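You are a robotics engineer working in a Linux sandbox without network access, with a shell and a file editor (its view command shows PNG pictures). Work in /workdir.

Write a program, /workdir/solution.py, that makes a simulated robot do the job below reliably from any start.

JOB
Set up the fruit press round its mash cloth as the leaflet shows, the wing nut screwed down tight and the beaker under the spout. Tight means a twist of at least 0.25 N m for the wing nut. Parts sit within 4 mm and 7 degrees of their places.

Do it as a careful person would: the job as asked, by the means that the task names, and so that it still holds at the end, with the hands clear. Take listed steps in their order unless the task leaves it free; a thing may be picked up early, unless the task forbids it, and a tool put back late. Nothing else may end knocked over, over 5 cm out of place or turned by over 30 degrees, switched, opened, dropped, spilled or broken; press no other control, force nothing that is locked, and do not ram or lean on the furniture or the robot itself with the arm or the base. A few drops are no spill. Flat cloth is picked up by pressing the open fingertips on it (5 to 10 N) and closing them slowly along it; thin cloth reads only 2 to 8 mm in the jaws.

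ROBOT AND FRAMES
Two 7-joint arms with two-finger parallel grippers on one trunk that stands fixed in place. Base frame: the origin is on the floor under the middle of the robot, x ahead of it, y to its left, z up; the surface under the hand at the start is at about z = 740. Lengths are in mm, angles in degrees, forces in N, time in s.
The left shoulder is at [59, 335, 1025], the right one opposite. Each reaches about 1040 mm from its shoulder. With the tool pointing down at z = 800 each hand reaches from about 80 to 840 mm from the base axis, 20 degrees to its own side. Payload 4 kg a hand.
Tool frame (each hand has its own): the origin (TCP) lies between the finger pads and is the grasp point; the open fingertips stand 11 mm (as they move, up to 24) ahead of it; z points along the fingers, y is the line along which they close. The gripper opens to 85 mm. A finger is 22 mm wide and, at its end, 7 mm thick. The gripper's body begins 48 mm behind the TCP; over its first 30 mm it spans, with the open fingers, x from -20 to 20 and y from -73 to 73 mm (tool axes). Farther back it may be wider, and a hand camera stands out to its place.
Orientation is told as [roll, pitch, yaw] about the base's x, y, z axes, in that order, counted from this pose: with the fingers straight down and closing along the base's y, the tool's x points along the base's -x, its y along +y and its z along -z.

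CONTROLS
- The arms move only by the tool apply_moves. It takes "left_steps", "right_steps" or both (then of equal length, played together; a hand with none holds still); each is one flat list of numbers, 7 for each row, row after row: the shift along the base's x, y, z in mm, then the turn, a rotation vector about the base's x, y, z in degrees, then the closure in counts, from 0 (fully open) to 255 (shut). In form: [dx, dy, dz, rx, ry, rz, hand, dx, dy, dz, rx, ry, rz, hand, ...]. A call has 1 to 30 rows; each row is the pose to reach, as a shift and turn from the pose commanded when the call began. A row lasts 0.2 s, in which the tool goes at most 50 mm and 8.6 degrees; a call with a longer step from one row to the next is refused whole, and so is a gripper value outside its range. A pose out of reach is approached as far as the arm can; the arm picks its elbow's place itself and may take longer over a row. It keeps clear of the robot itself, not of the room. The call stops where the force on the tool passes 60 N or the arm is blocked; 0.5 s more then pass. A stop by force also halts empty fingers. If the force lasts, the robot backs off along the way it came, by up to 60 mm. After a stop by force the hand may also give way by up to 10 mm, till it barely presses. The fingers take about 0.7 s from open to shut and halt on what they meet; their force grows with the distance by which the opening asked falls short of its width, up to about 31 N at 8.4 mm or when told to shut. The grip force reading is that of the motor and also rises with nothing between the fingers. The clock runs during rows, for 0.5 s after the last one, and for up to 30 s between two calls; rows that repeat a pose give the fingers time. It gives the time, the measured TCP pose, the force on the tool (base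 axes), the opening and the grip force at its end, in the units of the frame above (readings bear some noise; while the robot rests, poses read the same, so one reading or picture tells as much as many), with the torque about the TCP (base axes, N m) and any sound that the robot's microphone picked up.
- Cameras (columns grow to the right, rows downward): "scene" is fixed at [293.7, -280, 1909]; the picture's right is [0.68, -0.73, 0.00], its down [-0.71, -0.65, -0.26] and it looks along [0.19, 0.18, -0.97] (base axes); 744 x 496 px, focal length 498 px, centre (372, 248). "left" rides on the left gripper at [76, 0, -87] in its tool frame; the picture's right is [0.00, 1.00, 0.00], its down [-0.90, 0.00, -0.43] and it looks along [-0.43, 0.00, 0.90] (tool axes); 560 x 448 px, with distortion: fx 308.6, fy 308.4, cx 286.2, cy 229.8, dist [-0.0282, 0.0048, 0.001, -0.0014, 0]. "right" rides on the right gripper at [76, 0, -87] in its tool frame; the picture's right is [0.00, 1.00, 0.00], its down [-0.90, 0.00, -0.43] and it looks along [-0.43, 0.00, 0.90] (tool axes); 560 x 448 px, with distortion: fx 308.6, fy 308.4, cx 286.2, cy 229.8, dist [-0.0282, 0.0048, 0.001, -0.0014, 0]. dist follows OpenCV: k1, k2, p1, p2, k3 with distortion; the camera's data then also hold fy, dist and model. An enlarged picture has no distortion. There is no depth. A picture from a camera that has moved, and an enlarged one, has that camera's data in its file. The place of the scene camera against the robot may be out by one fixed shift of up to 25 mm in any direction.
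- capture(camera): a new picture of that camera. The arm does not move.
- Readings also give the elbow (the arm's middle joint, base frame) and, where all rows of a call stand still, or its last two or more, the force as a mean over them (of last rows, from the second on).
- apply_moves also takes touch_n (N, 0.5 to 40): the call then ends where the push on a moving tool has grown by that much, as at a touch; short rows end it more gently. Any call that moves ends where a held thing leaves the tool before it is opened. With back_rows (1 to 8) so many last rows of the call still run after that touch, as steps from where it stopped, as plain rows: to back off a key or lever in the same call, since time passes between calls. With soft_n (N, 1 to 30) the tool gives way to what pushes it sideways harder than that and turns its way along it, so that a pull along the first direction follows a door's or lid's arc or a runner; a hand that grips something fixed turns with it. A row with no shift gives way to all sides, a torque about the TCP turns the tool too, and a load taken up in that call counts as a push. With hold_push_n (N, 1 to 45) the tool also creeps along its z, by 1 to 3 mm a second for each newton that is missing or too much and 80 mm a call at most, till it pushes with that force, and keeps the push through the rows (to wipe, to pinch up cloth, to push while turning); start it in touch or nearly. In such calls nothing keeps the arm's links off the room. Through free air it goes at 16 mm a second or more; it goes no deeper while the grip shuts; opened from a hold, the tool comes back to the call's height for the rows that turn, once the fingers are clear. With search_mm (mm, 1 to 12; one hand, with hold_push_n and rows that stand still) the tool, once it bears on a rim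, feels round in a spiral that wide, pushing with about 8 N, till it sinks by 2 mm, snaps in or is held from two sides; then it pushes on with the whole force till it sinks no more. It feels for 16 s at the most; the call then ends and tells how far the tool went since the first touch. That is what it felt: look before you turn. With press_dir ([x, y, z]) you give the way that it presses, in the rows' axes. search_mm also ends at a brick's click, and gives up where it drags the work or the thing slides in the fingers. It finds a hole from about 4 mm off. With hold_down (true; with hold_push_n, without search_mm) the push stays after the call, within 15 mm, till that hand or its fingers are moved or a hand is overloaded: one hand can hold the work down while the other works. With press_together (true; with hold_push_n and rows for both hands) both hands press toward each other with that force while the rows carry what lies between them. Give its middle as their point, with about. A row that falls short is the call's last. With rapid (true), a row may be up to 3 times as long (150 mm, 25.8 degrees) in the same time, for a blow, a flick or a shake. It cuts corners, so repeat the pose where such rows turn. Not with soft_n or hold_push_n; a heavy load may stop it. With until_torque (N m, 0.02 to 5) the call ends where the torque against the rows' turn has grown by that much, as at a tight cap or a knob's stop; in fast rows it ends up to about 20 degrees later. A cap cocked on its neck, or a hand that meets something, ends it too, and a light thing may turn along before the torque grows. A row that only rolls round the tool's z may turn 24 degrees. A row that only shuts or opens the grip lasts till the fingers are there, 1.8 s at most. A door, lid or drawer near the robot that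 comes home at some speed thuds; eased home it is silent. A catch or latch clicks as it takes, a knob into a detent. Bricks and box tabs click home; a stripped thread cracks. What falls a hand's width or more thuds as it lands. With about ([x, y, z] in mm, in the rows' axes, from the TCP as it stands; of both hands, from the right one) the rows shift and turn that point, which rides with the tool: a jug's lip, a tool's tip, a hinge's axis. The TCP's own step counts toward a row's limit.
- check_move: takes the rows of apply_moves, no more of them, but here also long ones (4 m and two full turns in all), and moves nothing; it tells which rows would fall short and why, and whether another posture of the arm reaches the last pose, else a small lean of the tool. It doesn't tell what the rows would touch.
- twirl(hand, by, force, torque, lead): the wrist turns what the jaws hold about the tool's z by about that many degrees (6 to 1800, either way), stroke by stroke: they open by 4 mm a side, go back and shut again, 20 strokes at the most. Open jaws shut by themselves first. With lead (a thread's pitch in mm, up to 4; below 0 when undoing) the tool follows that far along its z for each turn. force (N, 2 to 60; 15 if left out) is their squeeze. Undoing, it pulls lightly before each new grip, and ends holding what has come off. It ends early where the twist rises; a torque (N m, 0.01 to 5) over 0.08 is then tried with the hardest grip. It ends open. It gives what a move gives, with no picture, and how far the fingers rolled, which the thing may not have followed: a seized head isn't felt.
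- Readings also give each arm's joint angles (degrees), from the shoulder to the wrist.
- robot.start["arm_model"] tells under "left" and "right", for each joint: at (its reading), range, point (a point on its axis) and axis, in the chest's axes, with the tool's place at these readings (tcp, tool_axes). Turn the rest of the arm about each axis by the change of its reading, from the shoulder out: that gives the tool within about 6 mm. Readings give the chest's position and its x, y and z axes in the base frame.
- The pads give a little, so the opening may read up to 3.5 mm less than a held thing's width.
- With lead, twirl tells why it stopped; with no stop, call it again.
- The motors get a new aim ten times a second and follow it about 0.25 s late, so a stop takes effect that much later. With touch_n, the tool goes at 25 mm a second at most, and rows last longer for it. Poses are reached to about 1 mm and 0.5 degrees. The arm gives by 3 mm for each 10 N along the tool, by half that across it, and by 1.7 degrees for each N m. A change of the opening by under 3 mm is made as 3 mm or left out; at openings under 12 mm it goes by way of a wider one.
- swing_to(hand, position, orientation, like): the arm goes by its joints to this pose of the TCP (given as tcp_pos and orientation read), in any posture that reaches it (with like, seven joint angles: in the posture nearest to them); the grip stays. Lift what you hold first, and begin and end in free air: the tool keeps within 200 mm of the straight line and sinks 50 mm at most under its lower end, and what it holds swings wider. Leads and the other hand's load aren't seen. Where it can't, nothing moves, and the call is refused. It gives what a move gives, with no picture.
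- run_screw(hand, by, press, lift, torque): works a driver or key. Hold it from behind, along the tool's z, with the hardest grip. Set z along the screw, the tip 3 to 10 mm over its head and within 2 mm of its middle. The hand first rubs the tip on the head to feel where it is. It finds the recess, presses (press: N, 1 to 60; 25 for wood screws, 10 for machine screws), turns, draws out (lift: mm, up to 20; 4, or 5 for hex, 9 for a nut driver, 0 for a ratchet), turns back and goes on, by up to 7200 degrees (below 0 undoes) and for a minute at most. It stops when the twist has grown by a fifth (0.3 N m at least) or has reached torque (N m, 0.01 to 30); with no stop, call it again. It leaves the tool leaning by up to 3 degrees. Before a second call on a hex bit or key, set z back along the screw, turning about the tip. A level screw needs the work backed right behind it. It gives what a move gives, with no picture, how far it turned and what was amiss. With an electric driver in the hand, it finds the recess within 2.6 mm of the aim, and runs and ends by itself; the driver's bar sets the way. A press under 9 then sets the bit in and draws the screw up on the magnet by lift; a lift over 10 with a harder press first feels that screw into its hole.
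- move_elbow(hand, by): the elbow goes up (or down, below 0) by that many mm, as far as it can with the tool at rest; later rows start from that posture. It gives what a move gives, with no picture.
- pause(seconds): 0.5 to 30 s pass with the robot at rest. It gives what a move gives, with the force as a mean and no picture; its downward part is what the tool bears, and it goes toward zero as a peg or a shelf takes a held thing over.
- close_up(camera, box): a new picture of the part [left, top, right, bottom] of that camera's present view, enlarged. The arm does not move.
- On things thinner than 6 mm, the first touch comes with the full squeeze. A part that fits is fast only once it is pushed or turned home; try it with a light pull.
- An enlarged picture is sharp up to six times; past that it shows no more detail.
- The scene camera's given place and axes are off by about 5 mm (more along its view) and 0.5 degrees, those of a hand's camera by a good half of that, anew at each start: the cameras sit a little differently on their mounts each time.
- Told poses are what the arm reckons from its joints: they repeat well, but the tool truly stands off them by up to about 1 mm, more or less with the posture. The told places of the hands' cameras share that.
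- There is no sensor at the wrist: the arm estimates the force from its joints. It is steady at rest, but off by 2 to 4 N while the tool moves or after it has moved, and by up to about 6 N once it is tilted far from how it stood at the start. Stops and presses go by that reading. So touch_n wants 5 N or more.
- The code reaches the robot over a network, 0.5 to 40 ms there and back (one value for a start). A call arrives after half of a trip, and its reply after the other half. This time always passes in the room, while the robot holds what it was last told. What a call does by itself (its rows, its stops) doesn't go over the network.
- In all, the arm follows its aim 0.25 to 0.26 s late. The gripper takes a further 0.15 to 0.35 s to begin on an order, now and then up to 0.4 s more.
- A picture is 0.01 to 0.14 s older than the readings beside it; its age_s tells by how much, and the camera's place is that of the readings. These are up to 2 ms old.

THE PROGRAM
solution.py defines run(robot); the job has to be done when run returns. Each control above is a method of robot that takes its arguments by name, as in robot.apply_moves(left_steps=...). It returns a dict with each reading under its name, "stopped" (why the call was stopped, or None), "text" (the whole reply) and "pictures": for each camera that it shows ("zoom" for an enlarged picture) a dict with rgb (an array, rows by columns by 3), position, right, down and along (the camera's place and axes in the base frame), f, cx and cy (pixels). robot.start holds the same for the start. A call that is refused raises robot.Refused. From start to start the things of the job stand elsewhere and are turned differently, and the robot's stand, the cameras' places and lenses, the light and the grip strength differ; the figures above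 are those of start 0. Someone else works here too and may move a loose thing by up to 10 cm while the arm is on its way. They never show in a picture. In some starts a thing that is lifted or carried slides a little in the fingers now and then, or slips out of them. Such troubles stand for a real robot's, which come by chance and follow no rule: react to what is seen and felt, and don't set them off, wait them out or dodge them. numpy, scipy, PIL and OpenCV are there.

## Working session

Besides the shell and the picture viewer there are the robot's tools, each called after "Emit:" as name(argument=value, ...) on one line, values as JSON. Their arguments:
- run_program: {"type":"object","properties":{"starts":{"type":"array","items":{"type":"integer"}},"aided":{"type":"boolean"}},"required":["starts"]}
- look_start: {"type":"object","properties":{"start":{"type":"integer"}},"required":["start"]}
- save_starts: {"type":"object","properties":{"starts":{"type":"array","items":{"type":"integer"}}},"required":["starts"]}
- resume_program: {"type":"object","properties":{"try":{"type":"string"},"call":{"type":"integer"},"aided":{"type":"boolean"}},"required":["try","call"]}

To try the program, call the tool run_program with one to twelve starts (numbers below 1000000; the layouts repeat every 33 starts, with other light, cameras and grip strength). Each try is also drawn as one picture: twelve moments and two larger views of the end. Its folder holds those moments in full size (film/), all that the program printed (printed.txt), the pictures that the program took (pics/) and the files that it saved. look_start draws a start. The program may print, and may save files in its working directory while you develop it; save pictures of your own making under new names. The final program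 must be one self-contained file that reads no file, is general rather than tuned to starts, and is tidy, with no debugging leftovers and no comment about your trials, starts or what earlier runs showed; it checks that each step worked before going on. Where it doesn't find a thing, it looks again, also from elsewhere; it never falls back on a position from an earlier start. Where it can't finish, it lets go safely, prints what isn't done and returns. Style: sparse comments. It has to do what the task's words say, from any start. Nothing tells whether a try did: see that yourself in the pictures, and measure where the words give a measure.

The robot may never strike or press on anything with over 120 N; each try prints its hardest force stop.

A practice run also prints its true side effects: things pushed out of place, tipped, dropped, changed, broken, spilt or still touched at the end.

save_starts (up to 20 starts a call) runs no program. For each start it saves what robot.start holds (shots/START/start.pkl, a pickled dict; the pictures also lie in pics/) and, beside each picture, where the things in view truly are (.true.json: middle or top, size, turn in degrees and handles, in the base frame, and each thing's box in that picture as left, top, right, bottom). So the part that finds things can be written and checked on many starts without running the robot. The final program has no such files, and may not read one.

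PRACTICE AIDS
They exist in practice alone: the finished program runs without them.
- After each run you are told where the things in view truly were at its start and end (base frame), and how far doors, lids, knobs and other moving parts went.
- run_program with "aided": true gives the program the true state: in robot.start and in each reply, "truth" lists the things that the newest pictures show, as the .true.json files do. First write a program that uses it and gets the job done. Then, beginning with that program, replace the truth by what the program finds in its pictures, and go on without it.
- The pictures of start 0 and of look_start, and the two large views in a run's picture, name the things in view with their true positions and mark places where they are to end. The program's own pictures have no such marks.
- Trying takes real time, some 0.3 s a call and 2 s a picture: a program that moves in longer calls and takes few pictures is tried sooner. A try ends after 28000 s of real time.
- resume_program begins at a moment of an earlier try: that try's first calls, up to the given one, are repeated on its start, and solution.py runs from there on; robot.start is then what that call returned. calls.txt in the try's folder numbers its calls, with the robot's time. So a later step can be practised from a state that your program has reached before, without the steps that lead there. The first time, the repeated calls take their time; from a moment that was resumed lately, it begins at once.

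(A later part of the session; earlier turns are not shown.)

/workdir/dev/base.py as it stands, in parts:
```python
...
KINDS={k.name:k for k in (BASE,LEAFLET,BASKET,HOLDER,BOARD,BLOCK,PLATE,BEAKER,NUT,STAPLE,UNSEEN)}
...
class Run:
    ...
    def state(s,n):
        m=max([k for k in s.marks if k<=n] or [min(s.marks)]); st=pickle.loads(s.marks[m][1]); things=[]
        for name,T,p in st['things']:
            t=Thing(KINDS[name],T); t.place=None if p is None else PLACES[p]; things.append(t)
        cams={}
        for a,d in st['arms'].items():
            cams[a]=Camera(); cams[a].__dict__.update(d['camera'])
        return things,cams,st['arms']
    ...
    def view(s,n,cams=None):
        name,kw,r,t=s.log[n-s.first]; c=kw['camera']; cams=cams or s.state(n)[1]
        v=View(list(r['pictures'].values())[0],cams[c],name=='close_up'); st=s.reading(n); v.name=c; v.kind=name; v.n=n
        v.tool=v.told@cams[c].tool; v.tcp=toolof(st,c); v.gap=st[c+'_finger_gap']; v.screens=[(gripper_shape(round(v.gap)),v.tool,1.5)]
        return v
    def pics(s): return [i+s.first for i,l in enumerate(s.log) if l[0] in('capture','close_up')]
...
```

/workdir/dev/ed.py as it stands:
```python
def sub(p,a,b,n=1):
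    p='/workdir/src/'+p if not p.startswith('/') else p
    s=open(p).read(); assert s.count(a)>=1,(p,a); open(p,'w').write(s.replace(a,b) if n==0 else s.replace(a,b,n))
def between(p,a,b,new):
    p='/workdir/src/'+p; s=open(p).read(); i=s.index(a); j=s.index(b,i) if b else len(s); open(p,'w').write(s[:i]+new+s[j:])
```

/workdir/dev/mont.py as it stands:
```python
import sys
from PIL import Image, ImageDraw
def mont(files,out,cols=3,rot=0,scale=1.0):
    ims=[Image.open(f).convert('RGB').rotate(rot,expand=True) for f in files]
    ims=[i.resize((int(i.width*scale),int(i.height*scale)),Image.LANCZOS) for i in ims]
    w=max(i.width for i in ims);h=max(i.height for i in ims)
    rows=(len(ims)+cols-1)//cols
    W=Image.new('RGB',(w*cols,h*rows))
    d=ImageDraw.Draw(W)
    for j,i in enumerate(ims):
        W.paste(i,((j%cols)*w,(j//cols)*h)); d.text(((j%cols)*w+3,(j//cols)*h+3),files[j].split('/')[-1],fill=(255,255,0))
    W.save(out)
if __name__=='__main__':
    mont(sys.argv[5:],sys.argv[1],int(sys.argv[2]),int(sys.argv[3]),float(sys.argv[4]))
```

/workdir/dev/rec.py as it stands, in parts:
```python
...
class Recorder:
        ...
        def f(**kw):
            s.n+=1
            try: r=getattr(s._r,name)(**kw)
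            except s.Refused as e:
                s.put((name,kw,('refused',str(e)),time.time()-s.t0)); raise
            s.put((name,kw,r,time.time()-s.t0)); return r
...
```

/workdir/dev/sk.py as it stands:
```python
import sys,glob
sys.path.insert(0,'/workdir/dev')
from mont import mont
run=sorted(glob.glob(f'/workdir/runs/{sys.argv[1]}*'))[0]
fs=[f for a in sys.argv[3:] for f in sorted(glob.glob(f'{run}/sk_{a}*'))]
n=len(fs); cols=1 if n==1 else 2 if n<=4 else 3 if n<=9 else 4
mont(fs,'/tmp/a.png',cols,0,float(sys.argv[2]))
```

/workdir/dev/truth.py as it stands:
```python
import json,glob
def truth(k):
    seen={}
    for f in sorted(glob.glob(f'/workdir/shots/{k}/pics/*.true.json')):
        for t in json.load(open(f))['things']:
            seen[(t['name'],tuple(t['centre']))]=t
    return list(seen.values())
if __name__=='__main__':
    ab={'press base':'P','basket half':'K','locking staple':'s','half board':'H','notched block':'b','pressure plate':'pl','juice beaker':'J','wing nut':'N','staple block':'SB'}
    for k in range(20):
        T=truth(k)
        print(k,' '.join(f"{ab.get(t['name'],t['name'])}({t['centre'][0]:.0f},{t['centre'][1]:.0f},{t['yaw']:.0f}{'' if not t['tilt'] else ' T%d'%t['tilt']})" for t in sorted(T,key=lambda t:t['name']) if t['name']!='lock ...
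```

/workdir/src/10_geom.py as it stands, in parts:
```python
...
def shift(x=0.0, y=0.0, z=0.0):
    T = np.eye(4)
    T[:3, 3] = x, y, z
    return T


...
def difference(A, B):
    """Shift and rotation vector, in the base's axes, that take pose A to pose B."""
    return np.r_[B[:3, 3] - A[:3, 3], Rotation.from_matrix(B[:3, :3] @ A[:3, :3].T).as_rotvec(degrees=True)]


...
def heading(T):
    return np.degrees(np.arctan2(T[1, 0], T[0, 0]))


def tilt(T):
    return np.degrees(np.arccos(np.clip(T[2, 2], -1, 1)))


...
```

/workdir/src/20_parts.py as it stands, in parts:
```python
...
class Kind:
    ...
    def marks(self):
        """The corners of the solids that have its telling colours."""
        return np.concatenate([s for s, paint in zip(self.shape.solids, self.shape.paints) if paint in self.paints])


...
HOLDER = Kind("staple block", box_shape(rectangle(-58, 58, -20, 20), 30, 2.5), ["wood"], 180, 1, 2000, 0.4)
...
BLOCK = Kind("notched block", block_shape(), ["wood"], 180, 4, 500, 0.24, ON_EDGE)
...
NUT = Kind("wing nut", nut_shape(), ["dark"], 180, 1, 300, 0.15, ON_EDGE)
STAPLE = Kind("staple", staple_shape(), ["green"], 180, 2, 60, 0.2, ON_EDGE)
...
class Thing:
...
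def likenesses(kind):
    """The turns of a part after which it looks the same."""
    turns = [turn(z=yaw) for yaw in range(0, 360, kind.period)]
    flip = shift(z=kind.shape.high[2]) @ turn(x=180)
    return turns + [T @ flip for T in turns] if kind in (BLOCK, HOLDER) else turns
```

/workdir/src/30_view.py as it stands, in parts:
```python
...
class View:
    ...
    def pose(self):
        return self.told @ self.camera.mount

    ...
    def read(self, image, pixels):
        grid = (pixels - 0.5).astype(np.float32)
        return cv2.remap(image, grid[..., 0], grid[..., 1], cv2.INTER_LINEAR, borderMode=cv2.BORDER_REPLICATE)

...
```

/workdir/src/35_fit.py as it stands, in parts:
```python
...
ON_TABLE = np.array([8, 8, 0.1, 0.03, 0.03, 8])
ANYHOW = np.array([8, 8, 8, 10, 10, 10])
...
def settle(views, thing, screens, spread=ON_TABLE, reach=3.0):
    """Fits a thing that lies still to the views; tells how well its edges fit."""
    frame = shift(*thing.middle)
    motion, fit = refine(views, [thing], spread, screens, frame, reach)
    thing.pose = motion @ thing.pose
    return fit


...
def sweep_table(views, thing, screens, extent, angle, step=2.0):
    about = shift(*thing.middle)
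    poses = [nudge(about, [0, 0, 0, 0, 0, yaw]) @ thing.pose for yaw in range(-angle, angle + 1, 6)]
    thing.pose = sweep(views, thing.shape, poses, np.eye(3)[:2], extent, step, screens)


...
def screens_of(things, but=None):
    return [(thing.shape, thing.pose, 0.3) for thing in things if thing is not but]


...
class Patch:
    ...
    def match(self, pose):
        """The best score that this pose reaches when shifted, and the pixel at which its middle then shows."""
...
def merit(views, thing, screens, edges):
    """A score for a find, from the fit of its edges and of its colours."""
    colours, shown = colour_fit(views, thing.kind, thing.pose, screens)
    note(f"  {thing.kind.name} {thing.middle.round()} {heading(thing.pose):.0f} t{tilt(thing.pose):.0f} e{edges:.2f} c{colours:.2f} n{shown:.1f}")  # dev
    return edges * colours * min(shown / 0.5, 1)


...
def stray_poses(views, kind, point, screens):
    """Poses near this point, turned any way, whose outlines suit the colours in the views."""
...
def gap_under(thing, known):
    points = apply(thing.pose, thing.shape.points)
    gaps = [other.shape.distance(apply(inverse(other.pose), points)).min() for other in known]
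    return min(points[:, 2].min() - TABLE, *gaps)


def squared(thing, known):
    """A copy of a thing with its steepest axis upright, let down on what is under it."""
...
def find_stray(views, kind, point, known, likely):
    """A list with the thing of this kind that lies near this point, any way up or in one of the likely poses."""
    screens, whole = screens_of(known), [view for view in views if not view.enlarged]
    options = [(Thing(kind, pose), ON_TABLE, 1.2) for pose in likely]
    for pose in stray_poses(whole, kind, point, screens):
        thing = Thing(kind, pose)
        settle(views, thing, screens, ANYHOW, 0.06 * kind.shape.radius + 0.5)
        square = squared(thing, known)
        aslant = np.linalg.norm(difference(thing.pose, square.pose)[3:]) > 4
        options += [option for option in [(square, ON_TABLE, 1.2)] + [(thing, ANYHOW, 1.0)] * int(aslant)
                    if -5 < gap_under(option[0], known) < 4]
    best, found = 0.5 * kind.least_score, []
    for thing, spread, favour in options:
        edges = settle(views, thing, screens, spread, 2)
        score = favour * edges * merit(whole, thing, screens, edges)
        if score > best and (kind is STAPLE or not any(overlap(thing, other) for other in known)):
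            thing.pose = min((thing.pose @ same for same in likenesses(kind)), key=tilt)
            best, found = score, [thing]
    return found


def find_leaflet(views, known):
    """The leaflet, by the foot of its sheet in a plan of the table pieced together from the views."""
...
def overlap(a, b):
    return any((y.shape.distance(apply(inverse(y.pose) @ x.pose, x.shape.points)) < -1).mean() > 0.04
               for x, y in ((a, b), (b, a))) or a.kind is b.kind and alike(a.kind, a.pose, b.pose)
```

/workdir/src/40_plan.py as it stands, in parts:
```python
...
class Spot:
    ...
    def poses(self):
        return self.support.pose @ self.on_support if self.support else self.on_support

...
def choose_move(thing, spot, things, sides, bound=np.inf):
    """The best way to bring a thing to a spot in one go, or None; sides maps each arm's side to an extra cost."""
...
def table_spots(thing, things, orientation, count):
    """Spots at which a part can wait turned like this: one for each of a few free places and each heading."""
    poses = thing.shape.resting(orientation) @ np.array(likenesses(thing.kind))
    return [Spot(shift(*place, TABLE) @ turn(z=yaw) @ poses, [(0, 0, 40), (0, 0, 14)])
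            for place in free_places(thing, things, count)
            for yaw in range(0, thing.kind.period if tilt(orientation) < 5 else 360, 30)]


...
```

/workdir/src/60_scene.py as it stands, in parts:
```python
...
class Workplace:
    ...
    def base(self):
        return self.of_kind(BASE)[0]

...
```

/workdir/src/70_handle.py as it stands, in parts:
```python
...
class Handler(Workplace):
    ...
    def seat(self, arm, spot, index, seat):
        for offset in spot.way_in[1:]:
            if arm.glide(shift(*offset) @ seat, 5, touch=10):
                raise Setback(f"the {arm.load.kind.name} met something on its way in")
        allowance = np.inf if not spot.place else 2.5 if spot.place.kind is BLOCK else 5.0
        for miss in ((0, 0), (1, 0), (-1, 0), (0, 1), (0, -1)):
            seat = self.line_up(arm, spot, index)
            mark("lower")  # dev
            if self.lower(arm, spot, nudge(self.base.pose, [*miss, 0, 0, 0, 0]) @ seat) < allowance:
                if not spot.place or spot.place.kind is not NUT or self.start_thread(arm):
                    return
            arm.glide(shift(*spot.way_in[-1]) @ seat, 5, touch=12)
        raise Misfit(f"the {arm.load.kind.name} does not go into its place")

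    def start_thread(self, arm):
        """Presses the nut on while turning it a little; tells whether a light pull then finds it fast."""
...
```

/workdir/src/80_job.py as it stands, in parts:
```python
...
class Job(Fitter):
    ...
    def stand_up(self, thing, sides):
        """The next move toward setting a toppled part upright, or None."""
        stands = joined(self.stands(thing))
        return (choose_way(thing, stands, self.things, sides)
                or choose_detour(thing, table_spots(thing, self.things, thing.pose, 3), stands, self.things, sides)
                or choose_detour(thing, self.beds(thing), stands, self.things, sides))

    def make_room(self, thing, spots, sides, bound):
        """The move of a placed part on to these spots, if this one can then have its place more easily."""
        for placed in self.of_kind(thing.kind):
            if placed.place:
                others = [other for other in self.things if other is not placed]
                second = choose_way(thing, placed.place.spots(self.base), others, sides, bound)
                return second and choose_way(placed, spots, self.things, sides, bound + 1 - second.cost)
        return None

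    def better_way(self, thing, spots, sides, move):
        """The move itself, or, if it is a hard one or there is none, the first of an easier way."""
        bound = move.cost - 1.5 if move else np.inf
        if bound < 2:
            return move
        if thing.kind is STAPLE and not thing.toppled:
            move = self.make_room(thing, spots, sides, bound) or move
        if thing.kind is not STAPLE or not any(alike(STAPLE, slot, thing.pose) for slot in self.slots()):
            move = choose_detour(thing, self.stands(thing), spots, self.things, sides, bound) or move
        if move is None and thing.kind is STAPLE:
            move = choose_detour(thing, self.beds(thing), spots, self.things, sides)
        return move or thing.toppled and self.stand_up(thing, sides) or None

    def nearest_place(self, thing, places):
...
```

View /tmp/a.png

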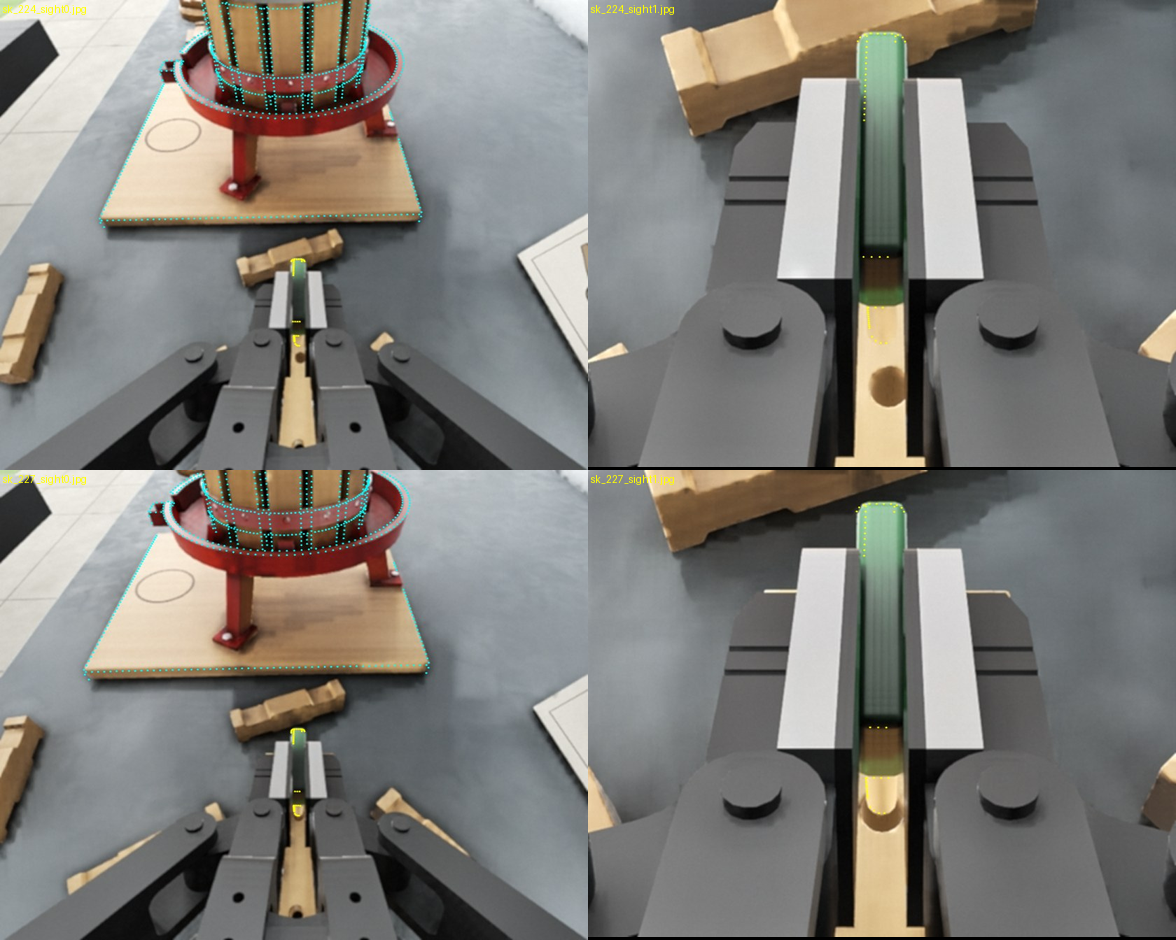

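```bash
cd /workdir && cat > /tmp/e.py <<'EOF'
exec(open('/workdir/dev/ed.py').read())
sub('70_handle.py','''        allowance = np.inf if not spot.place else 2.5 if spot.place.kind is BLOCK else 5.0
''','''        allowance = np.inf if not spot.support else 2.5 if arm.load.kind is BLOCK else 5.0
''')
sub('70_handle.py','''if not spot.place or spot.place.kind is not NUT or self.start_thread(arm):''','''if not spot.place or arm.load.kind is not NUT or self.start_thread(arm):''')
sub('35_fit.py','''        score = favour * edges * merit(whole, thing, screens, edges)
''','''        score = favour * (1 if thing.toppled else 1.3) * edges * merit(whole, thing, screens, edges)
''')
sub('80_job.py','''        return move or thing.toppled and self.stand_up(thing, sides) or None
''','''        return move or thing.toppled and self.stand_up(thing, sides) or self.bring_out(thing, sides)
''')
sub('80_job.py','''    def make_room(self''','''    def bring_out(self, thing, sides):
        """A move that takes a part, lying as it does, to some open place where it may be easier to grip; or None."""
        spots = table_spots(thing, self.things, thing.pose, 2)
        moves = (choose_move(thing, spots[k], self.things, sides) for k in self.rng.permutation(len(spots)))
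        return next(filter(None, moves), None)

    def make_room(self''')
EOF
python /tmp/e.py; cat dev/base.py | head -40; python dev/t_mark.py 030_start17:249 030_start14:257 029_start7:9999
```

```text
import sys,pickle,json,glob,time
for f in sorted(glob.glob('/workdir/src/*.py')): exec(compile(open(f).read(),f,'exec'))
np.set_printoptions(suppress=True,linewidth=200,precision=2)
sys.path.insert(0,'/workdir/dev')
from truth import truth
NAMES={'press base':('base',(0,27.5)),'basket half':('basket',(-32.5,0)),'half board':('board',(-27.5,0)),'notched block':('block',(0,0)),'pressure plate':('plate',(0,0)),'juice beaker':('beaker',(0,0)),'wing nut':('nut',(0,0)),'staple block':('holder',(0,0)),'locking staple':('staple',(0,0))}
def tpose(t):
    n,o=NAMES[t['name']]
    return n,shift(*t['centre'][:2],t['foot_top_z'][0]+(22 if n=='staple' else 0))@turn(z=t['yaw'])@shift(*o)
def tposes(k): return [tpose(t) for t in truth(k) if t['name'] in NAMES]
def save(ims,out,cols=2):
    ims=[np.dstack([i]*3) if i.ndim==2 else i for i in ims]
    w=max(i.shape[1] for i in ims);h=max(i.shape[0] for i in ims)
    rows=(len(ims)+cols-1)//cols
    W=np.zeros((h*rows,w*cols,3),np.uint8)
    for j,i in enumerate(ims): W[(j//cols)*h:(j//cols)*h+i.shape[0],(j%cols)*w:(j%cols)*w+i.shape[1]]=i
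    cv2.imwrite(out,W[...,::-1])
def overlay(v,items,col=(0,255,255),s=1,im=None):
    if im is None: im=cv2.resize(v.rgb,None,fx=s,fy=s,interpolation=cv2.INTER_CUBIC)
    for sh,T in items:
        idx=v.visible(sh,T)
        for q in v.project(apply(T,sh.points[idx]))*s-0.5:
            cv2.circle(im,(int(q[0]*16),int(q[1]*16)),10,col,-1,cv2.LINE_AA,4)
    return im
def toolof(st,c):
    T=shift(*st[c+'_tcp_pos']); T[:3,:3]=Rotation.from_euler('xyz',st[c+'_orientation'],degrees=True).as_matrix()@DOWNWARD; return T
def start_views(k):
    st=pickle.load(open(f'/workdir/shots/{k}/start.pkl','rb')); V=[]
    for c in ('left','right'):
        v=View(st['pictures'][c],Camera()); v.tool=toolof(st,c); v.screens=[(gripper_shape(85),v.tool,3.)]; v.learn_cast(); V.append(v)
    return V

KK=dict(base=BASE,basket=BASKET,board=BOARD,block=BLOCK,plate=PLATE,beaker=BEAKER,nut=NUT,holder=HOLDER,staple=STAPLE)

def load_log(d):
    out=[]
    with open(d+'/log.pkl','rb') as f:
        while f.peek(1): out.append(pickle.load(f))
    out=out[0] if isinstance(out[0],list) else out
    for name,kw,r,t in out:
030_start17:249 bed:R2.2/4>4w6 bed:L5.9/24>66w30 stand:L6.6/48>42w30 PLACE:R3.2/24>24w30 88s
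030_start14:257 NONE 60s
029_start7:9999 bed:R3.3/12>12w6 bed:R0.7/4>4w30 bed:R6.2/24>66w30 stand:R6.0/48>42w30 PLACE:L2.0/24>24w30 131s
```

```bash
cd /workdir && cat > /tmp/e.py <<'EOF'
exec(open('/workdir/dev/ed.py').read())
sub('80_job.py','''        return move or thing.toppled and self.stand_up(thing, sides) or self.bring_out(thing, sides)
''','''        if move is None and thing.toppled:
            move = self.stand_up(thing, sides) or self.bring_out(thing, sides)
        return move
''')
EOF
python /tmp/e.py; sed -n '40,80p' dev/base.py; cat dev/t_stray.py; cat dev/t_moved.py
```

```text
    for name,kw,r,t in out:
        for v in (r.get('pictures') or {}).values() if isinstance(r,dict) else ():
            if isinstance(v['rgb'],str): v['rgb']=Lazy(d+'/'+v['rgb'])
    return out
class Lazy:
    def __init__(s,f): s.f=f
    def __array__(s,*a,**k): return cv2.imread(s.f)
def load_views(run,cams=None):
    L=load_log(run); V=[]; st=L[0][2]; cams=cams or {c:Camera() for c in('left','right','scene')}
    for n,kw,r,t in L[1:]:
        if isinstance(r,tuple): continue
        if 'clock' in r: st=r
        if n in('capture','close_up'):
            c=kw['camera']; v=View(list(r['pictures'].values())[0],cams[c]); v.kind=n; v.name=c
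            if c!='scene':
                v.tool=toolof(st,c); v.gap=st[c+'_finger_gap']; v.screens=[(gripper_shape(round(v.gap)),v.tool,3.)]
            V.append(v)
    return V

KINDS={k.name:k for k in (BASE,LEAFLET,BASKET,HOLDER,BOARD,BLOCK,PLATE,BEAKER,NUT,STAPLE,UNSEEN)}
PLACES=[p for st in STEPS for p in st]
def rundir(r): return sorted(glob.glob(f"/workdir/runs/{r}") or glob.glob(f"/workdir/runs/{r}*"))[0]
class Run:
    def __init__(s,r):
        s.dir=rundir(r); s.log=load_log(s.dir); s.marks=pickle.load(open(s.dir+'/marks.pkl','rb'))
        src=open(s.dir+'/solution.py').read(); s.first=int(src.split('FIRST_CALL=')[1].split()[0]) if '\nFIRST_CALL=' in src else 0
    def state(s,n):
        m=max([k for k in s.marks if k<=n] or [min(s.marks)]); st=pickle.loads(s.marks[m][1]); things=[]
        for name,T,p in st['things']:
            t=Thing(KINDS[name],T); t.place=None if p is None else PLACES[p]; things.append(t)
        cams={}
        for a,d in st['arms'].items():
            cams[a]=Camera(); cams[a].__dict__.update(d['camera'])
        return things,cams,st['arms']
    def reading(s,n):
        for name,kw,r,t in s.log[:n-s.first+1][::-1]:
            if not isinstance(r,tuple) and 'left_tcp_pos' in r: return r
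    def view(s,n,cams=None):
        name,kw,r,t=s.log[n-s.first]; c=kw['camera']; cams=cams or s.state(n)[1]
        v=View(list(r['pictures'].values())[0],cams[c],name=='close_up'); st=s.reading(n); v.name=c; v.kind=name; v.n=n
        v.tool=v.told@cams[c].tool; v.tcp=toolof(st,c); v.gap=st[c+'_finger_gap']; v.screens=[(gripper_shape(round(v.gap)),v.tool,1.5)]
# run:call:kind  -> general finder on the logged views after that call
exec(open('/workdir/dev/base.py').read())
ims=[]; verbose='-v' in sys.argv
for a in [a for a in sys.argv[1:] if a!='-v']:
    r,n0,name,*rest=a.split(':'); R=Run(r); n0=int(n0); K=KK[name]; LINES=[]; note=lambda *a: LINES.append(' '.join(map(str,a)))
    things,cams,arms=R.state(n0); load=[d['load'] for d in arms.values() if d['load'] is not None]
    known=[t for i,t in enumerate(things) if i not in load]
    ns=[n for n in R.pics() if n>n0 and R.log[n][0]=='capture'][:int(rest[0]) if rest else 5]; V=[R.view(n,cams) for n in ns]
    st=R.reading(n0); side=[s for s in arms if arms[s]['load'] is not None][0]; near=np.array(st[side+'_tcp_pos'])
    t0=time.time(); P=stray_points(V,K,screens_of(known),near); t1=time.time()
    print(a,'points',[p.round() for p in P[:3]],f'{t1-t0:.1f}s')
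    if not P: continue
    good=[v for v in V if v.inside(v.project(P[0]),25) and not v.hidden(P[0][None],screens_of(known)+v.screens)[0]][-3:]
    F=find_stray(good,K,P[0],known,[])
    tr={tuple(t['centre']):t['yaw'] for n in ns for t in R.log[n][2].get('truth',[]) if name in t['name'] and np.linalg.norm(t['centre']-P[0])<60}
    print('  ',len(good),'views',[(apply(f.pose,K.shape.middle).round(1),round(heading(f.pose)),round(tilt(f.pose),1)) for f in F],'truth',tr,f'{time.time()-t1:.0f}s')
    if verbose: print('\n'.join(LINES))
    for v in good:
        p=v.project(P[0]); h=int(1.6*K.shape.radius*v.scale(P[0]))+5; s=130/h
        im=draw(v,known+F,s); ims.append(cv2.getRectSubPix(im,(260,260),tuple(map(float,p*s))))
    del R
save(ims,'/tmp/a.png',6)
# pretends that the press was elsewhere in the map; uses the views taken before lowering
exec(open('/workdir/dev/base.py').read())
class Fake:
    start={f'{s}_{k}':v for s in SIDES for k,v in (('tcp_pos',[400,0,1000]),('orientation',[0,0,0]))}
rng=np.random.default_rng(0); LINES=[]; note=lambda *a: LINES.append(' '.join(map(str,a)))
for r in sys.argv[2:]:
    R=Run(r); P=R.pics(); out=[]
    for n,(name,_) in R.marks.items():
        if name!='lower': continue
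        things,cams,arms=R.state(n); side=[a for a in arms if arms[a]['load'] is not None][0]; load=things[arms[side]['load']]
        if any(nm=='lower' and m<n and not any(q=='step' and m<k<n for k,(q,_) in R.marks.items()) for m,(nm,_) in R.marks.items()): continue
        start=max(m for m,(nm,_) in R.marks.items() if nm=='step' and m<n)
        caps=[p for p in P if start<p<=n and R.log[p-R.first][0]=='capture']
        v=R.view(caps[int(sys.argv[1])],cams); load.pose=v.tool@arms[side]['hold']
        job=Job(Fake()); job.things=things; job.rig.arms[0].load=load; true=job.base.pose.copy()
        d=rng.choice([6,12,25,60,100]); a=rng.uniform(0,7); S=shift(d*np.cos(a),d*np.sin(a))
        for t in job.assembly: t.pose=S@t.pose
        LINES.clear(); t0=time.time()
        try: job.check_assembly([v]); res=f'{np.linalg.norm((job.base.pose-true)[:2,3]):.1f}'
        except Setback: res='LOST'
        out.append(f"{load.kind.name[:5]}:{d}>{res}({'/'.join(l.split(' e')[-1] for l in LINES if 'assembly' in l)})")
    print(r,' '.join(out),f'{time.time()-t0:.1f}s',flush=True)
```

```bash
cd /workdir && sed -n '80,100p' dev/base.py; cat > dev/t_seek.py <<'EOF'
# repeats every find_stray of a run and shows the best options
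exec(open('/workdir/dev/base.py').read())
for r in sys.argv[1:]:
    R=Run(r); notes=open(R.dir+'/notes.txt').read().split('\n')
    for i,l in enumerate(notes):
        m=re.match(r'\[(\d+)\] SEEK (.*) at .* in (\d+) views: \[array\(\[(.*?)\]',l)
        if not m: continue
        n,K,c,p=int(m[1]),KINDS[m[2]],int(m[3]),np.array(eval(m[4]))
        found=[x for x in notes if x.startswith(f'[{n}] FOUND')]
        after=min([k for k in R.marks if k>=n and R.marks[k][0]=='step'] or [max(R.marks)])
        things,cams,arms=R.state(after)
        known=[t for t in things if not(t.kind is K and not t.place and np.linalg.norm(t.middle-p)<50)]
        V=[R.view(k,cams) for k in [k for k in R.pics() if k<=n][-c:]]
        LINES=[]; note=lambda *a: LINES.append(' '.join(map(str,a)).strip())
        slots=[h.pose@shift(x,0,30.3) for h in known if h.kind is HOLDER for x in(-32,32)] if K is STAPLE else []
        F=find_stray(V,K,p,known,slots)
        sc=[(float(re.search(r' e(\S+)',x)[1])**2*float(re.search(r' c(\S+)',x)[1]),int(re.search(r' t(\d+)',x)[1])) for x in LINES]
        top=[]
        for s,t in sorted(sc,reverse=True):
            if all(abs(t-u)>8 for _,u in top): top.append((round(s,2),t))
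        print(r,n,K.name,'was',found[0].split(']')[-1] if found else None,'now',[f'{heading(f.pose):.0f} t{tilt(f.pose):.0f}' for f in F],top[:3],flush=True)
EOF
(python dev/t_seek.py 030_start16 030_start12 030_start17 > /tmp/p1.txt 2>&1 & python dev/t_seek.py 030_start3 030_start11 030_start14 > /tmp/p2.txt 2>&1; wait); cat /tmp/p1.txt /tmp/p2.txt
```

```text
        v.tool=v.told@cams[c].tool; v.tcp=toolof(st,c); v.gap=st[c+'_finger_gap']; v.screens=[(gripper_shape(round(v.gap)),v.tool,1.5)]
        return v
    def pics(s): return [i+s.first for i,l in enumerate(s.log) if l[0] in('capture','close_up')]
def draw(v,things,s=2,box=None):
    im=cv2.resize(v.rgb,None,fx=s,fy=s,interpolation=cv2.INTER_CUBIC)
    for k,t in enumerate(things):
        idx=v.visible(t.shape,t.pose,screens_of(things,t))
        for q in v.project(apply(t.pose,t.shape.points[idx]))*s-0.5:
            cv2.circle(im,(int(q[0]*16),int(q[1]*16)),14,(255,255,0) if k==len(things)-1 else (0,255,255),-1,cv2.LINE_AA,4)
    if box is not None: im=im[int(box[1]*s):int(box[3]*s),int(box[0]*s):int(box[2]*s)]
    return im
Still running in the background as job /tmp/bash_jobs.1000/a11c6f599c34 (pid 2073).
```

```bash
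cat /tmp/p1.txt /tmp/p2.txt
```

```text
030_start16 63 basket half was  16 t90 now ['16 t90'] [(0.37, 90)]
030_start16 126 basket half was  -105 t180 now ['-105 t0'] [(0.22, 180), (0.22, 0), (0.02, 26)]
030_start16 195 basket half was  -101 t180 now ['-101 t0'] [(0.32, 180), (0.31, 0), (0.02, 123)]
030_start12 122 staple block was  -61 t0 now [] [(0.66, 0), (0.32, 180)]
030_start12 132 staple was  -61 t0 now ['-61 t0'] [(0.19, 0), (0.08, 180), (0.04, 149)]
030_start12 188 half board was  102 t22 now ['102 t22'] [(0.49, 22), (0.17, 180), (0.11, 0)]
030_start12 235 half board was None now [] [(0.11, 24), (0.09, 0), (0.03, 90)]
030_start12 243 half board was None now [] [(0.07, 163), (0.05, 20), (0.04, 7)]
030_start12 274 half board was None now [] [(0.14, 140), (0.11, 32), (0.07, 0)]
030_start12 311 staple block was None now [] [(-0.0, 180)]
030_start12 318 staple block was  -61 t0 now ['-61 t0'] [(0.72, 180), (0.72, 0), (0.04, 90)]
030_start12 325 half board was None now ['122 t20'] [(0.12, 20), (0.07, 0), (0.06, 180)]
030_start12 355 half board was None now ['111 t23'] [(0.13, 23), (0.08, 0)]
030_start12 363 half board was None now [] [(0.05, 55), (0.04, 0), (0.01, 15)]
030_start12 395 half board was None now [] [(0.09, 0), (0.08, 129)]
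030_start12 403 half board was None now [] [(0.07, 12), (0.06, 74), (0.05, 35)]
030_start12 435 half board was  99 t22 now ['99 t22'] [(0.51, 22), (0.21, 142), (0.14, 43)]
030_start12 516 notched block was  -144 t0 now ['-144 t0'] [(0.56, 180), (0.56, 0), (0.15, 67)]
030_start12 563 notched block was  7 t0 now ['7 t0'] [(0.58, 0), (0.56, 180), (0.29, 171)]
030_start12 612 pressure plate was  109 t0 now ['109 t0'] [(0.63, 0)]
030_start12 655 wing nut was  112 t0 now ['112 t0'] [(0.19, 0), (0.06, 20)]
030_start12 808 beaker was  -124 t90 now ['-124 t90'] [(0.26, 90), (0.03, 108), (0.01, 147)]
030_start17 86 basket half was None now [] [(0.0, 180), (0.0, 171), (-0.0, 26)]
030_start17 92 basket half was  -139 t90 now ['-140 t90'] [(0.33, 90), (0.08, 81)]
030_start17 99 half board was  119 t0 now ['119 t0'] [(0.25, 0)]
030_start17 147 half board was  -29 t0 now ['-29 t0'] [(0.26, 0), (0.04, 90)]
030_start17 223 staple was  100 t180 now ['100 t180'] [(0.24, 180), (0.08, 90), (0.07, 72)]
030_start3 56 basket half was  38 t0 now ['38 t0'] [(0.56, 0), (0.4, 180), (0.01, 90)]
030_start3 102 basket half was  -82 t0 now ['-82 t0'] [(0.52, 0), (0.41, 180), (0.03, 30)]
030_start3 145 staple block was  -127 t1 now [] [(0.4, 179), (0.34, 0), (0.22, 44)]
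030_start3 154 staple was  -128 t1 now ['-127 t1'] [(0.11, 1), (0.06, 180), (0.05, 137)]
030_start3 163 staple was  -127 t1 now ['-127 t1'] [(0.13, 1), (0.06, 180), (0.06, 153)]
030_start3 213 staple block was  -127 t3 now [] [(0.32, 177), (0.26, 0), (0.21, 45)]
030_start3 222 staple was  -128 t3 now ['-128 t3'] [(0.09, 3), (0.06, 180), (0.05, 158)]
030_start3 417 wing nut was  -168 t90 now ['-168 t90'] [(0.13, 90), (0.05, 128), (0.03, 54)]
030_start3 584 beaker was  -161 t0 now ['-161 t0'] [(0.34, 0)]
030_start11 53 basket half was  117 t0 now ['117 t0'] [(0.29, 0), (0.13, 180), (0.01, 36)]
030_start11 104 basket half was  54 t90 now ['54 t90'] [(0.54, 90)]
030_start11 183 staple block was  -93 t0 now [] [(0.55, 180), (0.55, 0), (0.18, 31)]
030_start11 192 staple was  -93 t0 now ['-92 t0'] [(0.15, 0), (0.06, 180), (0.02, 90)]
030_start11 201 staple was  -93 t0 now ['-93 t0'] [(0.16, 0), (0.07, 180), (0.05, 138)]
030_start11 259 staple was  -92 t0 now ['-92 t0'] [(0.16, 0), (0.06, 180), (0.03, 158)]
030_start11 335 half board was  -93 t0 now ['-93 t0'] [(0.3, 0)]
030_start11 385 notched block was  88 t90 now ['88 t90'] [(0.55, 90), (0.17, 114), (0.11, 41)]
030_start11 491 notched block was  -35 t90 now ['-35 t90'] [(0.54, 90), (0.14, 32), (0.07, 0)]
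030_start11 548 notched block was None now [] [(0.0, 180)]
030_start11 556 notched block was None now [] [(0.04, 61), (0.03, 76), (0.03, 28)]
030_start11 564 notched block was None now [] [(0.03, 91), (0.02, 54), (0.01, 79)]
030_start11 589 notched block was None now [] [(0.02, 43), (0.02, 105), (0.02, 121)]
030_start11 597 notched block was None now [] []
030_start11 632 staple block was  87 t0 now ['87 t0'] [(0.53, 180), (0.53, 0), (0.05, 90)]
030_start11 640 notched block was None now [] [(0.09, 106), (0.05, 0), (0.05, 31)]
030_start11 648 notched block was None now [] [(0.08, 90), (0.07, 75), (0.07, 112)]
030_start11 703 notched block was None now [] [(0.05, 113), (0.05, 73), (0.04, 64)]
030_start11 735 notched block was None now [] [(0.06, 117), (0.04, 90), (0.03, 131)]
030_start11 750 notched block was None now [] []
030_start11 777 notched block was None now [] [(0.08, 58), (0.07, 76), (0.07, 23)]
030_start11 826 notched block was None now [] [(0.05, 65), (0.05, 110), (0.01, 90)]
030_start11 850 notched block was None now [] [(0.1, 114), (0.06, 102), (0.06, 67)]
030_start11 888 notched block was None now [] [(0.07, 90), (0.06, 130), (0.04, 118)]
030_start11 896 notched block was None now [] [(0.06, 78), (0.05, 54), (0.05, 0)]
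030_start11 925 notched block was None now [] [(0.02, 180)]
030_start11 941 notched block was None now [] [(0.01, 73), (0.01, 11), (0.0, 156)]
030_start11 965 notched block was None now [] [(0.08, 134), (0.06, 101), (0.05, 23)]
030_start11 972 notched block was None now [] [(0.0, 0), (0.0, 90), (0.0, 180)]
030_start11 1002 notched block was None now [] [(0.0, 74), (0.0, 134), (-0.0, 109)]
030_start11 1010 notched block was None now [] [(0.06, 108), (0.05, 90), (0.04, 67)]
030_start14 83 basket half was  -172 t90 now ['-172 t90'] [(0.56, 90)]
030_start14 159 staple was  174 t90 now ['174 t90'] [(0.28, 90), (0.07, 75), (0.04, 180)]
030_start14 257 staple was  -75 t129 now ['-78 t136'] [(0.12, 136), (0.04, 147), (0.03, 180)]
```

```bash
cd /workdir && sed -n '/^\[1[4-9][0-9]\] === half/,/^\[44[0-9]\]/p' runs/030_start12/notes.txt | grep -E "TEST|FOUND|SEEK|SETBACK|===|gone|still there\? half|VERIFY|confirm" | cut -c1-170 | head -70; python dev/sk.py 030_start12 0.45 188_seek 235_seek 325_seek 435_seek
```

```text
[158] === half board right cost 1.5 width 14 lean 8 clock 307.8
[160] confirm half board [-0.42 -0.61 -0.04  0.01 -0.   -0.32] e0.87 c0.98 n0.96
[170] TEST DROP half board at [518.44 123.02 880.3 ]
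[170] SETBACK test drop
[178] VERIFY staple 2.5 mm 1.9 deg e0.61/0.61
[178] VERIFY staple 1.0 mm 0.5 deg e0.69/0.68
[182]   still there? half board e0.79 c0.93
[188] SEEK half board at [498.77  90.69 769.5 ] in 3 views: [array([498.05,  94.42, 762.45])]
[188] FOUND half board [495.51  98.39 761.88] 102 t22
[188] === half board right cost 1.5 width 14 lean 8 clock 363.1
[190] confirm half board [-0.43 -0.46 -0.08  0.01  0.    0.03] e0.87 c0.98 n0.98
[208] VERIFY half board 0.6 mm 0.1 deg e0.74/0.66
[208] === half board right cost 1.8 width 14 lean 23 clock 417.9
[210] confirm half board [ 0.51 -0.9  -0.06 -0.   -0.    0.13] e0.81 c0.93 n0.24
[217] TEST DROP half board at [501.77  68.33 789.73]
[217] SETBACK test drop
[224] VERIFY half board 1.8 mm 0.8 deg e0.64/0.66
[235] SEEK half board at [492.84  98.35 750.  ] in 3 views: [array([495.77,  95.09, 758.36])]
[243] SEEK half board at [678.57  27.66 818.48] in 3 views: [array([623.5 ,  -1.68, 928.62])]
[249] SEEK half board at [559.25  -0.25 988.14] in 3 views: []
[274] SEEK half board at [497.99 100.27 742.35] in 3 views: [array([494.79,  98.64, 737.66])]
[282] SEEK half board at [737.34 -88.23 750.  ] in 3 views: []
[288] SEEK half board at [586.91 108.24 926.94] in 3 views: []
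[305] gone: staple block [ 631.45 -243.76  740.03]
[311] SEEK staple block at [496.39  93.15 756.72] in 3 views: [array([495.95,  94.93, 759.63])]
[318] SEEK staple block at [ 634.86 -231.68  743.54] in 3 views: [array([ 632.14, -243.92,  744.84])]
[318] FOUND staple block [ 631.23 -243.6   755.02] -61 t0
[325] SEEK half board at [496.39  93.15 756.72] in 3 views: [array([495.75,  95.33, 759.25])]
[331] SEEK half board at [589.82   7.36 952.28] in 3 views: []
[338] SEEK half board at [700.07  66.85 750.  ] in 3 views: []
[338] SETBACK no half board is in sight
[345] VERIFY half board 1.8 mm 0.8 deg e0.68/0.67
[355] SEEK half board at [493.65  98.68 750.  ] in 3 views: [array([493.22,  95.99, 757.27])]
[363] SEEK half board at [680.36  28.85 811.79] in 3 views: [array([623.37,  -6.94, 965.34])]
[370] SEEK half board at [558.75  -0.22 986.59] in 3 views: []
[395] SEEK half board at [496.87  92.75 756.42] in 3 views: [array([495.37,  94.89, 758.9 ])]
[403] SEEK half board at [591.11   8.07 948.68] in 3 views: [array([595.32, -26.78, 977.66]), array([593.34,  65.79, 750.  ])]
[410] SEEK half board at [700.57  66.03 750.  ] in 3 views: []
[435] SEEK half board at [494.64 106.52 744.71] in 3 views: [array([494.92,  98.48, 736.46])]
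[435] FOUND half board [495.48  99.17 762.14] 99 t22
[435] === half board right cost 2.0 width 14 lean 23 clock 1085.3
[438] confirm half board [-1.27 -0.8  -0.12  0.   -0.   -0.19] e0.80 c0.93 n0.25
```

View /tmp/a.png

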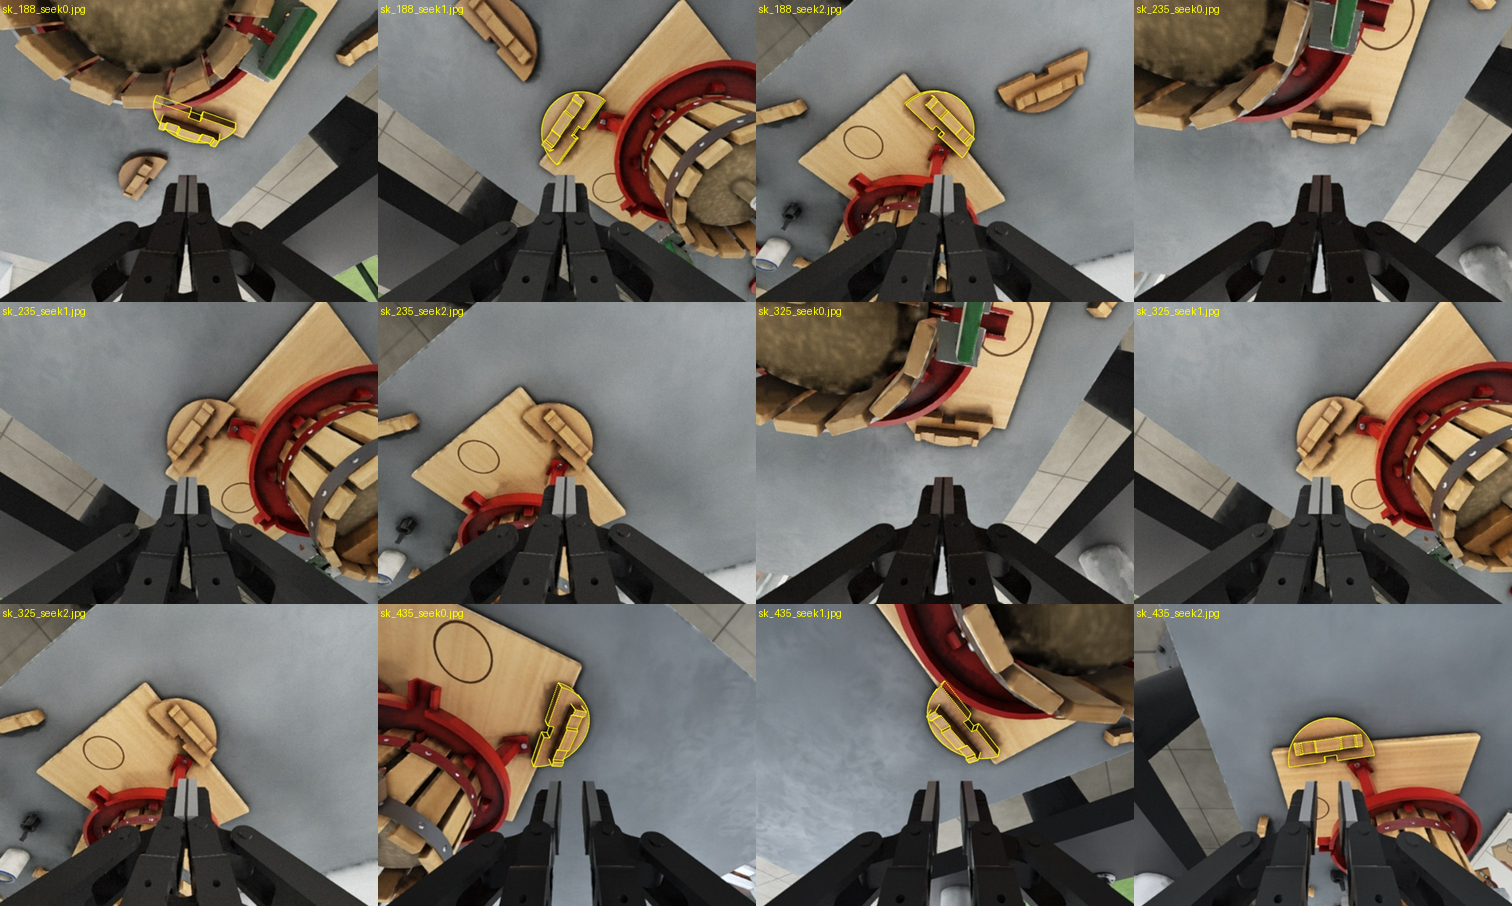

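```bash
cd /workdir && grep -h "still there? staple block" runs/030_start*/notes.txt | sed 's/.*block //' | sort | uniq -c | awk '{printf "%s %s; ", $2,$3}' | cut -c1-900; echo; cat > /tmp/e.py <<'EOF'
exec(open('/workdir/dev/ed.py').read())
between('35_fit.py','def find_stray(','def find_leaflet(','''def find_stray(views, kind, point, known, likely):
    """A list with the thing of this kind that lies near this point, any way up or in one of the likely poses."""
    screens, whole = screens_of(known), [view for view in views if not view.enlarged]

    def scored(thing, spread, favour):
        edges = settle(views, thing, screens, spread, 2)
        free = kind is STAPLE or not any(overlap(thing, other) for other in known)
        return favour * free * edges * merit(whole, thing, screens, edges), thing

    def at_rest(thing):
        settle(views, thing, screens, ANYHOW, 0.06 * kind.shape.radius + 0.5)
        square = squared(thing, known)
        aslant = np.linalg.norm(difference(thing.pose, square.pose)[3:]) > 4
        return [scored(*option) for option in [(square, ON_TABLE, 1.2)] + [(thing, ANYHOW, 1.0)] * int(aslant)
                if -5 < gap_under(option[0], known) < 4]

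    options = [scored(Thing(kind, pose), ON_TABLE, 1.2) for pose in likely]
    options += [option for pose in stray_poses(whole, kind, point, screens) for option in at_rest(Thing(kind, pose))]
    for _, rough in sorted(options, key=lambda option: -option[0])[:4]:
        thing = Thing(kind, rough.pose)
        sweep_table(views, thing, screens, 0.3 * kind.shape.radius, 30, 0.04 * kind.shape.radius)
        options += at_rest(thing)
    options = [(score * (1 if thing.toppled else 1.3), thing) for score, thing in options
               if score > 0.5 * kind.least_score]
    found = [thing for _, thing in sorted(options, key=lambda option: -option[0])[:1]]
    for thing in found:
        thing.pose = min((thing.pose @ same for same in likenesses(kind)), key=tilt)
    return found


''')
EOF
cp src/35_fit.py /tmp/35_before.py; python /tmp/e.py; sed -i 's/known=\[t for t in things if not(t.kind is K/known=[t for t in things if not((t.kind is K or K is HOLDER and t.kind is STAPLE)/' dev/t_seek.py
(timeout 575 python dev/t_seek.py 030_start12 030_start16 > /tmp/p1.txt 2>&1 & timeout 575 python dev/t_seek.py 030_start3 030_start14 030_start17 > /tmp/p2.txt 2>&1; wait); cat /tmp/p1.txt /tmp/p2.txt
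```

```text
e0.12 c-0.01; e0.32 c0.41; e0.43 c0.61; e0.46 c0.51; e0.66 c0.96; e0.68 c0.95; e0.69 c0.95; e0.69 c0.97; e0.70 c0.95; e0.71 c0.88; e0.71 c0.89; e0.71 c0.95; e0.71 c0.96; e0.71 c0.97; e0.72 c0.89; e0.72 c0.90; e0.72 c0.93; e0.73 c0.89; e0.73 c0.91; e0.73 c0.95; e0.73 c0.96; e0.73 c0.97; e0.74 c0.95; e0.74 c0.96; e0.74 c0.97; e0.75 c0.94; e0.76 c0.95; e0.76 c0.96; e0.76 c0.97; e0.77 c0.91; e0.77 c0.94; e0.77 c0.96; e0.77 c0.97; e0.78 c0.88; e0.78 c0.93; e0.78 c0.95; e0.78 c0.97; e0.79 c0.88; e0.79 c0.91; e0.79 c0.97; e0.80 c0.97; e0.81 c0.93; e0.83 c0.97; e0.84 c0.89; e0.87 c0.89; e0.88 c0.88; 

030_start12 122 staple block was  -61 t0 now ['119 t0'] [(0.66, 0), (0.32, 180)]
030_start12 132 staple was  -61 t0 now ['-61 t0'] [(0.19, 0), (0.08, 180), (0.04, 149)]
030_start12 188 half board was  102 t22 now ['102 t22'] [(0.49, 22), (0.17, 180), (0.11, 0)]
030_start12 235 half board was None now ['99 t22'] [(0.53, 22), (0.11, 0), (0.03, 90)]
030_start12 243 half board was None now [] [(0.07, 163), (0.05, 20), (0.04, 7)]
030_start12 274 half board was None now ['99 t22'] [(0.51, 22), (0.21, 143), (0.11, 32)]
030_start12 311 staple block was None now [] [(0.0, 180)]
030_start12 318 staple block was  -61 t0 now ['-61 t0'] [(0.72, 180), (0.72, 0), (0.04, 90)]
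030_start12 325 half board was None now ['99 t22'] [(0.51, 22), (0.5, 158), (0.16, 180)]
030_start12 355 half board was None now ['99 t22'] [(0.54, 22), (0.11, 0)]
030_start12 363 half board was None now [] [(0.05, 55), (0.04, 0), (0.04, 17)]
030_start12 395 half board was None now ['99 t22'] [(0.54, 22), (0.11, 0), (0.08, 129)]
030_start12 403 half board was None now [] [(0.07, 12), (0.06, 74), (0.06, 90)]
030_start12 435 half board was  99 t22 now ['99 t22'] [(0.51, 22), (0.21, 142), (0.14, 43)]
030_start12 516 notched block was  -144 t0 now ['-144 t0'] [(0.56, 180), (0.56, 0), (0.15, 67)]
030_start12 563 notched block was  7 t0 now ['7 t0'] [(0.58, 0), (0.56, 180), (0.29, 171)]
030_start12 612 pressure plate was  109 t0 now ['132 t0'] [(0.63, 0)]
030_start12 655 wing nut was  112 t0 now ['112 t0'] [(0.19, 0), (0.06, 20)]
030_start12 808 beaker was  -124 t90 now ['-124 t90'] [(0.26, 90), (0.03, 108), (0.01, 147)]
030_start16 63 basket half was  16 t90 now ['16 t90'] [(0.37, 90)]
030_start16 126 basket half was  -105 t180 now ['-105 t0'] [(0.22, 180), (0.22, 0), (0.02, 26)]
030_start16 195 basket half was  -101 t180 now ['-101 t0'] [(0.32, 180), (0.31, 0), (0.02, 123)]
030_start3 56 basket half was  38 t0 now ['38 t0'] [(0.56, 0), (0.41, 180), (0.01, 90)]
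030_start3 102 basket half was  -82 t0 now ['-82 t0'] [(0.52, 0), (0.41, 180), (0.03, 30)]
030_start3 145 staple block was  -127 t1 now ['-127 t1'] [(0.4, 179), (0.33, 0), (0.24, 44)]
030_start3 154 staple was  -128 t1 now ['-127 t1'] [(0.11, 1), (0.06, 180), (0.05, 137)]
030_start3 163 staple was  -127 t1 now ['-127 t1'] [(0.13, 1), (0.06, 180), (0.06, 153)]
030_start3 213 staple block was  -127 t3 now ['-127 t3'] [(0.32, 177), (0.26, 0), (0.22, 45)]
030_start3 222 staple was  -128 t3 now ['-128 t3'] [(0.09, 3), (0.06, 180), (0.06, 157)]
030_start3 417 wing nut was  -168 t90 now ['12 t90'] [(0.13, 90), (0.05, 128), (0.03, 54)]
030_start3 584 beaker was  -161 t0 now ['-161 t0'] [(0.34, 0)]
030_start14 83 basket half was  -172 t90 now ['-172 t90'] [(0.56, 90)]
030_start14 159 staple was  174 t90 now ['174 t90'] [(0.28, 90), (0.07, 75), (0.04, 180)]
030_start14 257 staple was  -75 t129 now ['-73 t124'] [(0.35, 124), (0.12, 136), (0.04, 147)]
030_start17 86 basket half was None now [] [(0.0, 180), (0.0, 171), (-0.0, 26)]
030_start17 92 basket half was  -139 t90 now ['-140 t90'] [(0.33, 90), (0.08, 81)]
030_start17 99 half board was  119 t0 now ['119 t0'] [(0.26, 0)]
030_start17 147 half board was  -29 t0 now ['-29 t0'] [(0.26, 0), (0.04, 90)]
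030_start17 223 staple was  100 t180 now ['100 t180'] [(0.24, 180), (0.08, 90), (0.07, 72)]
```

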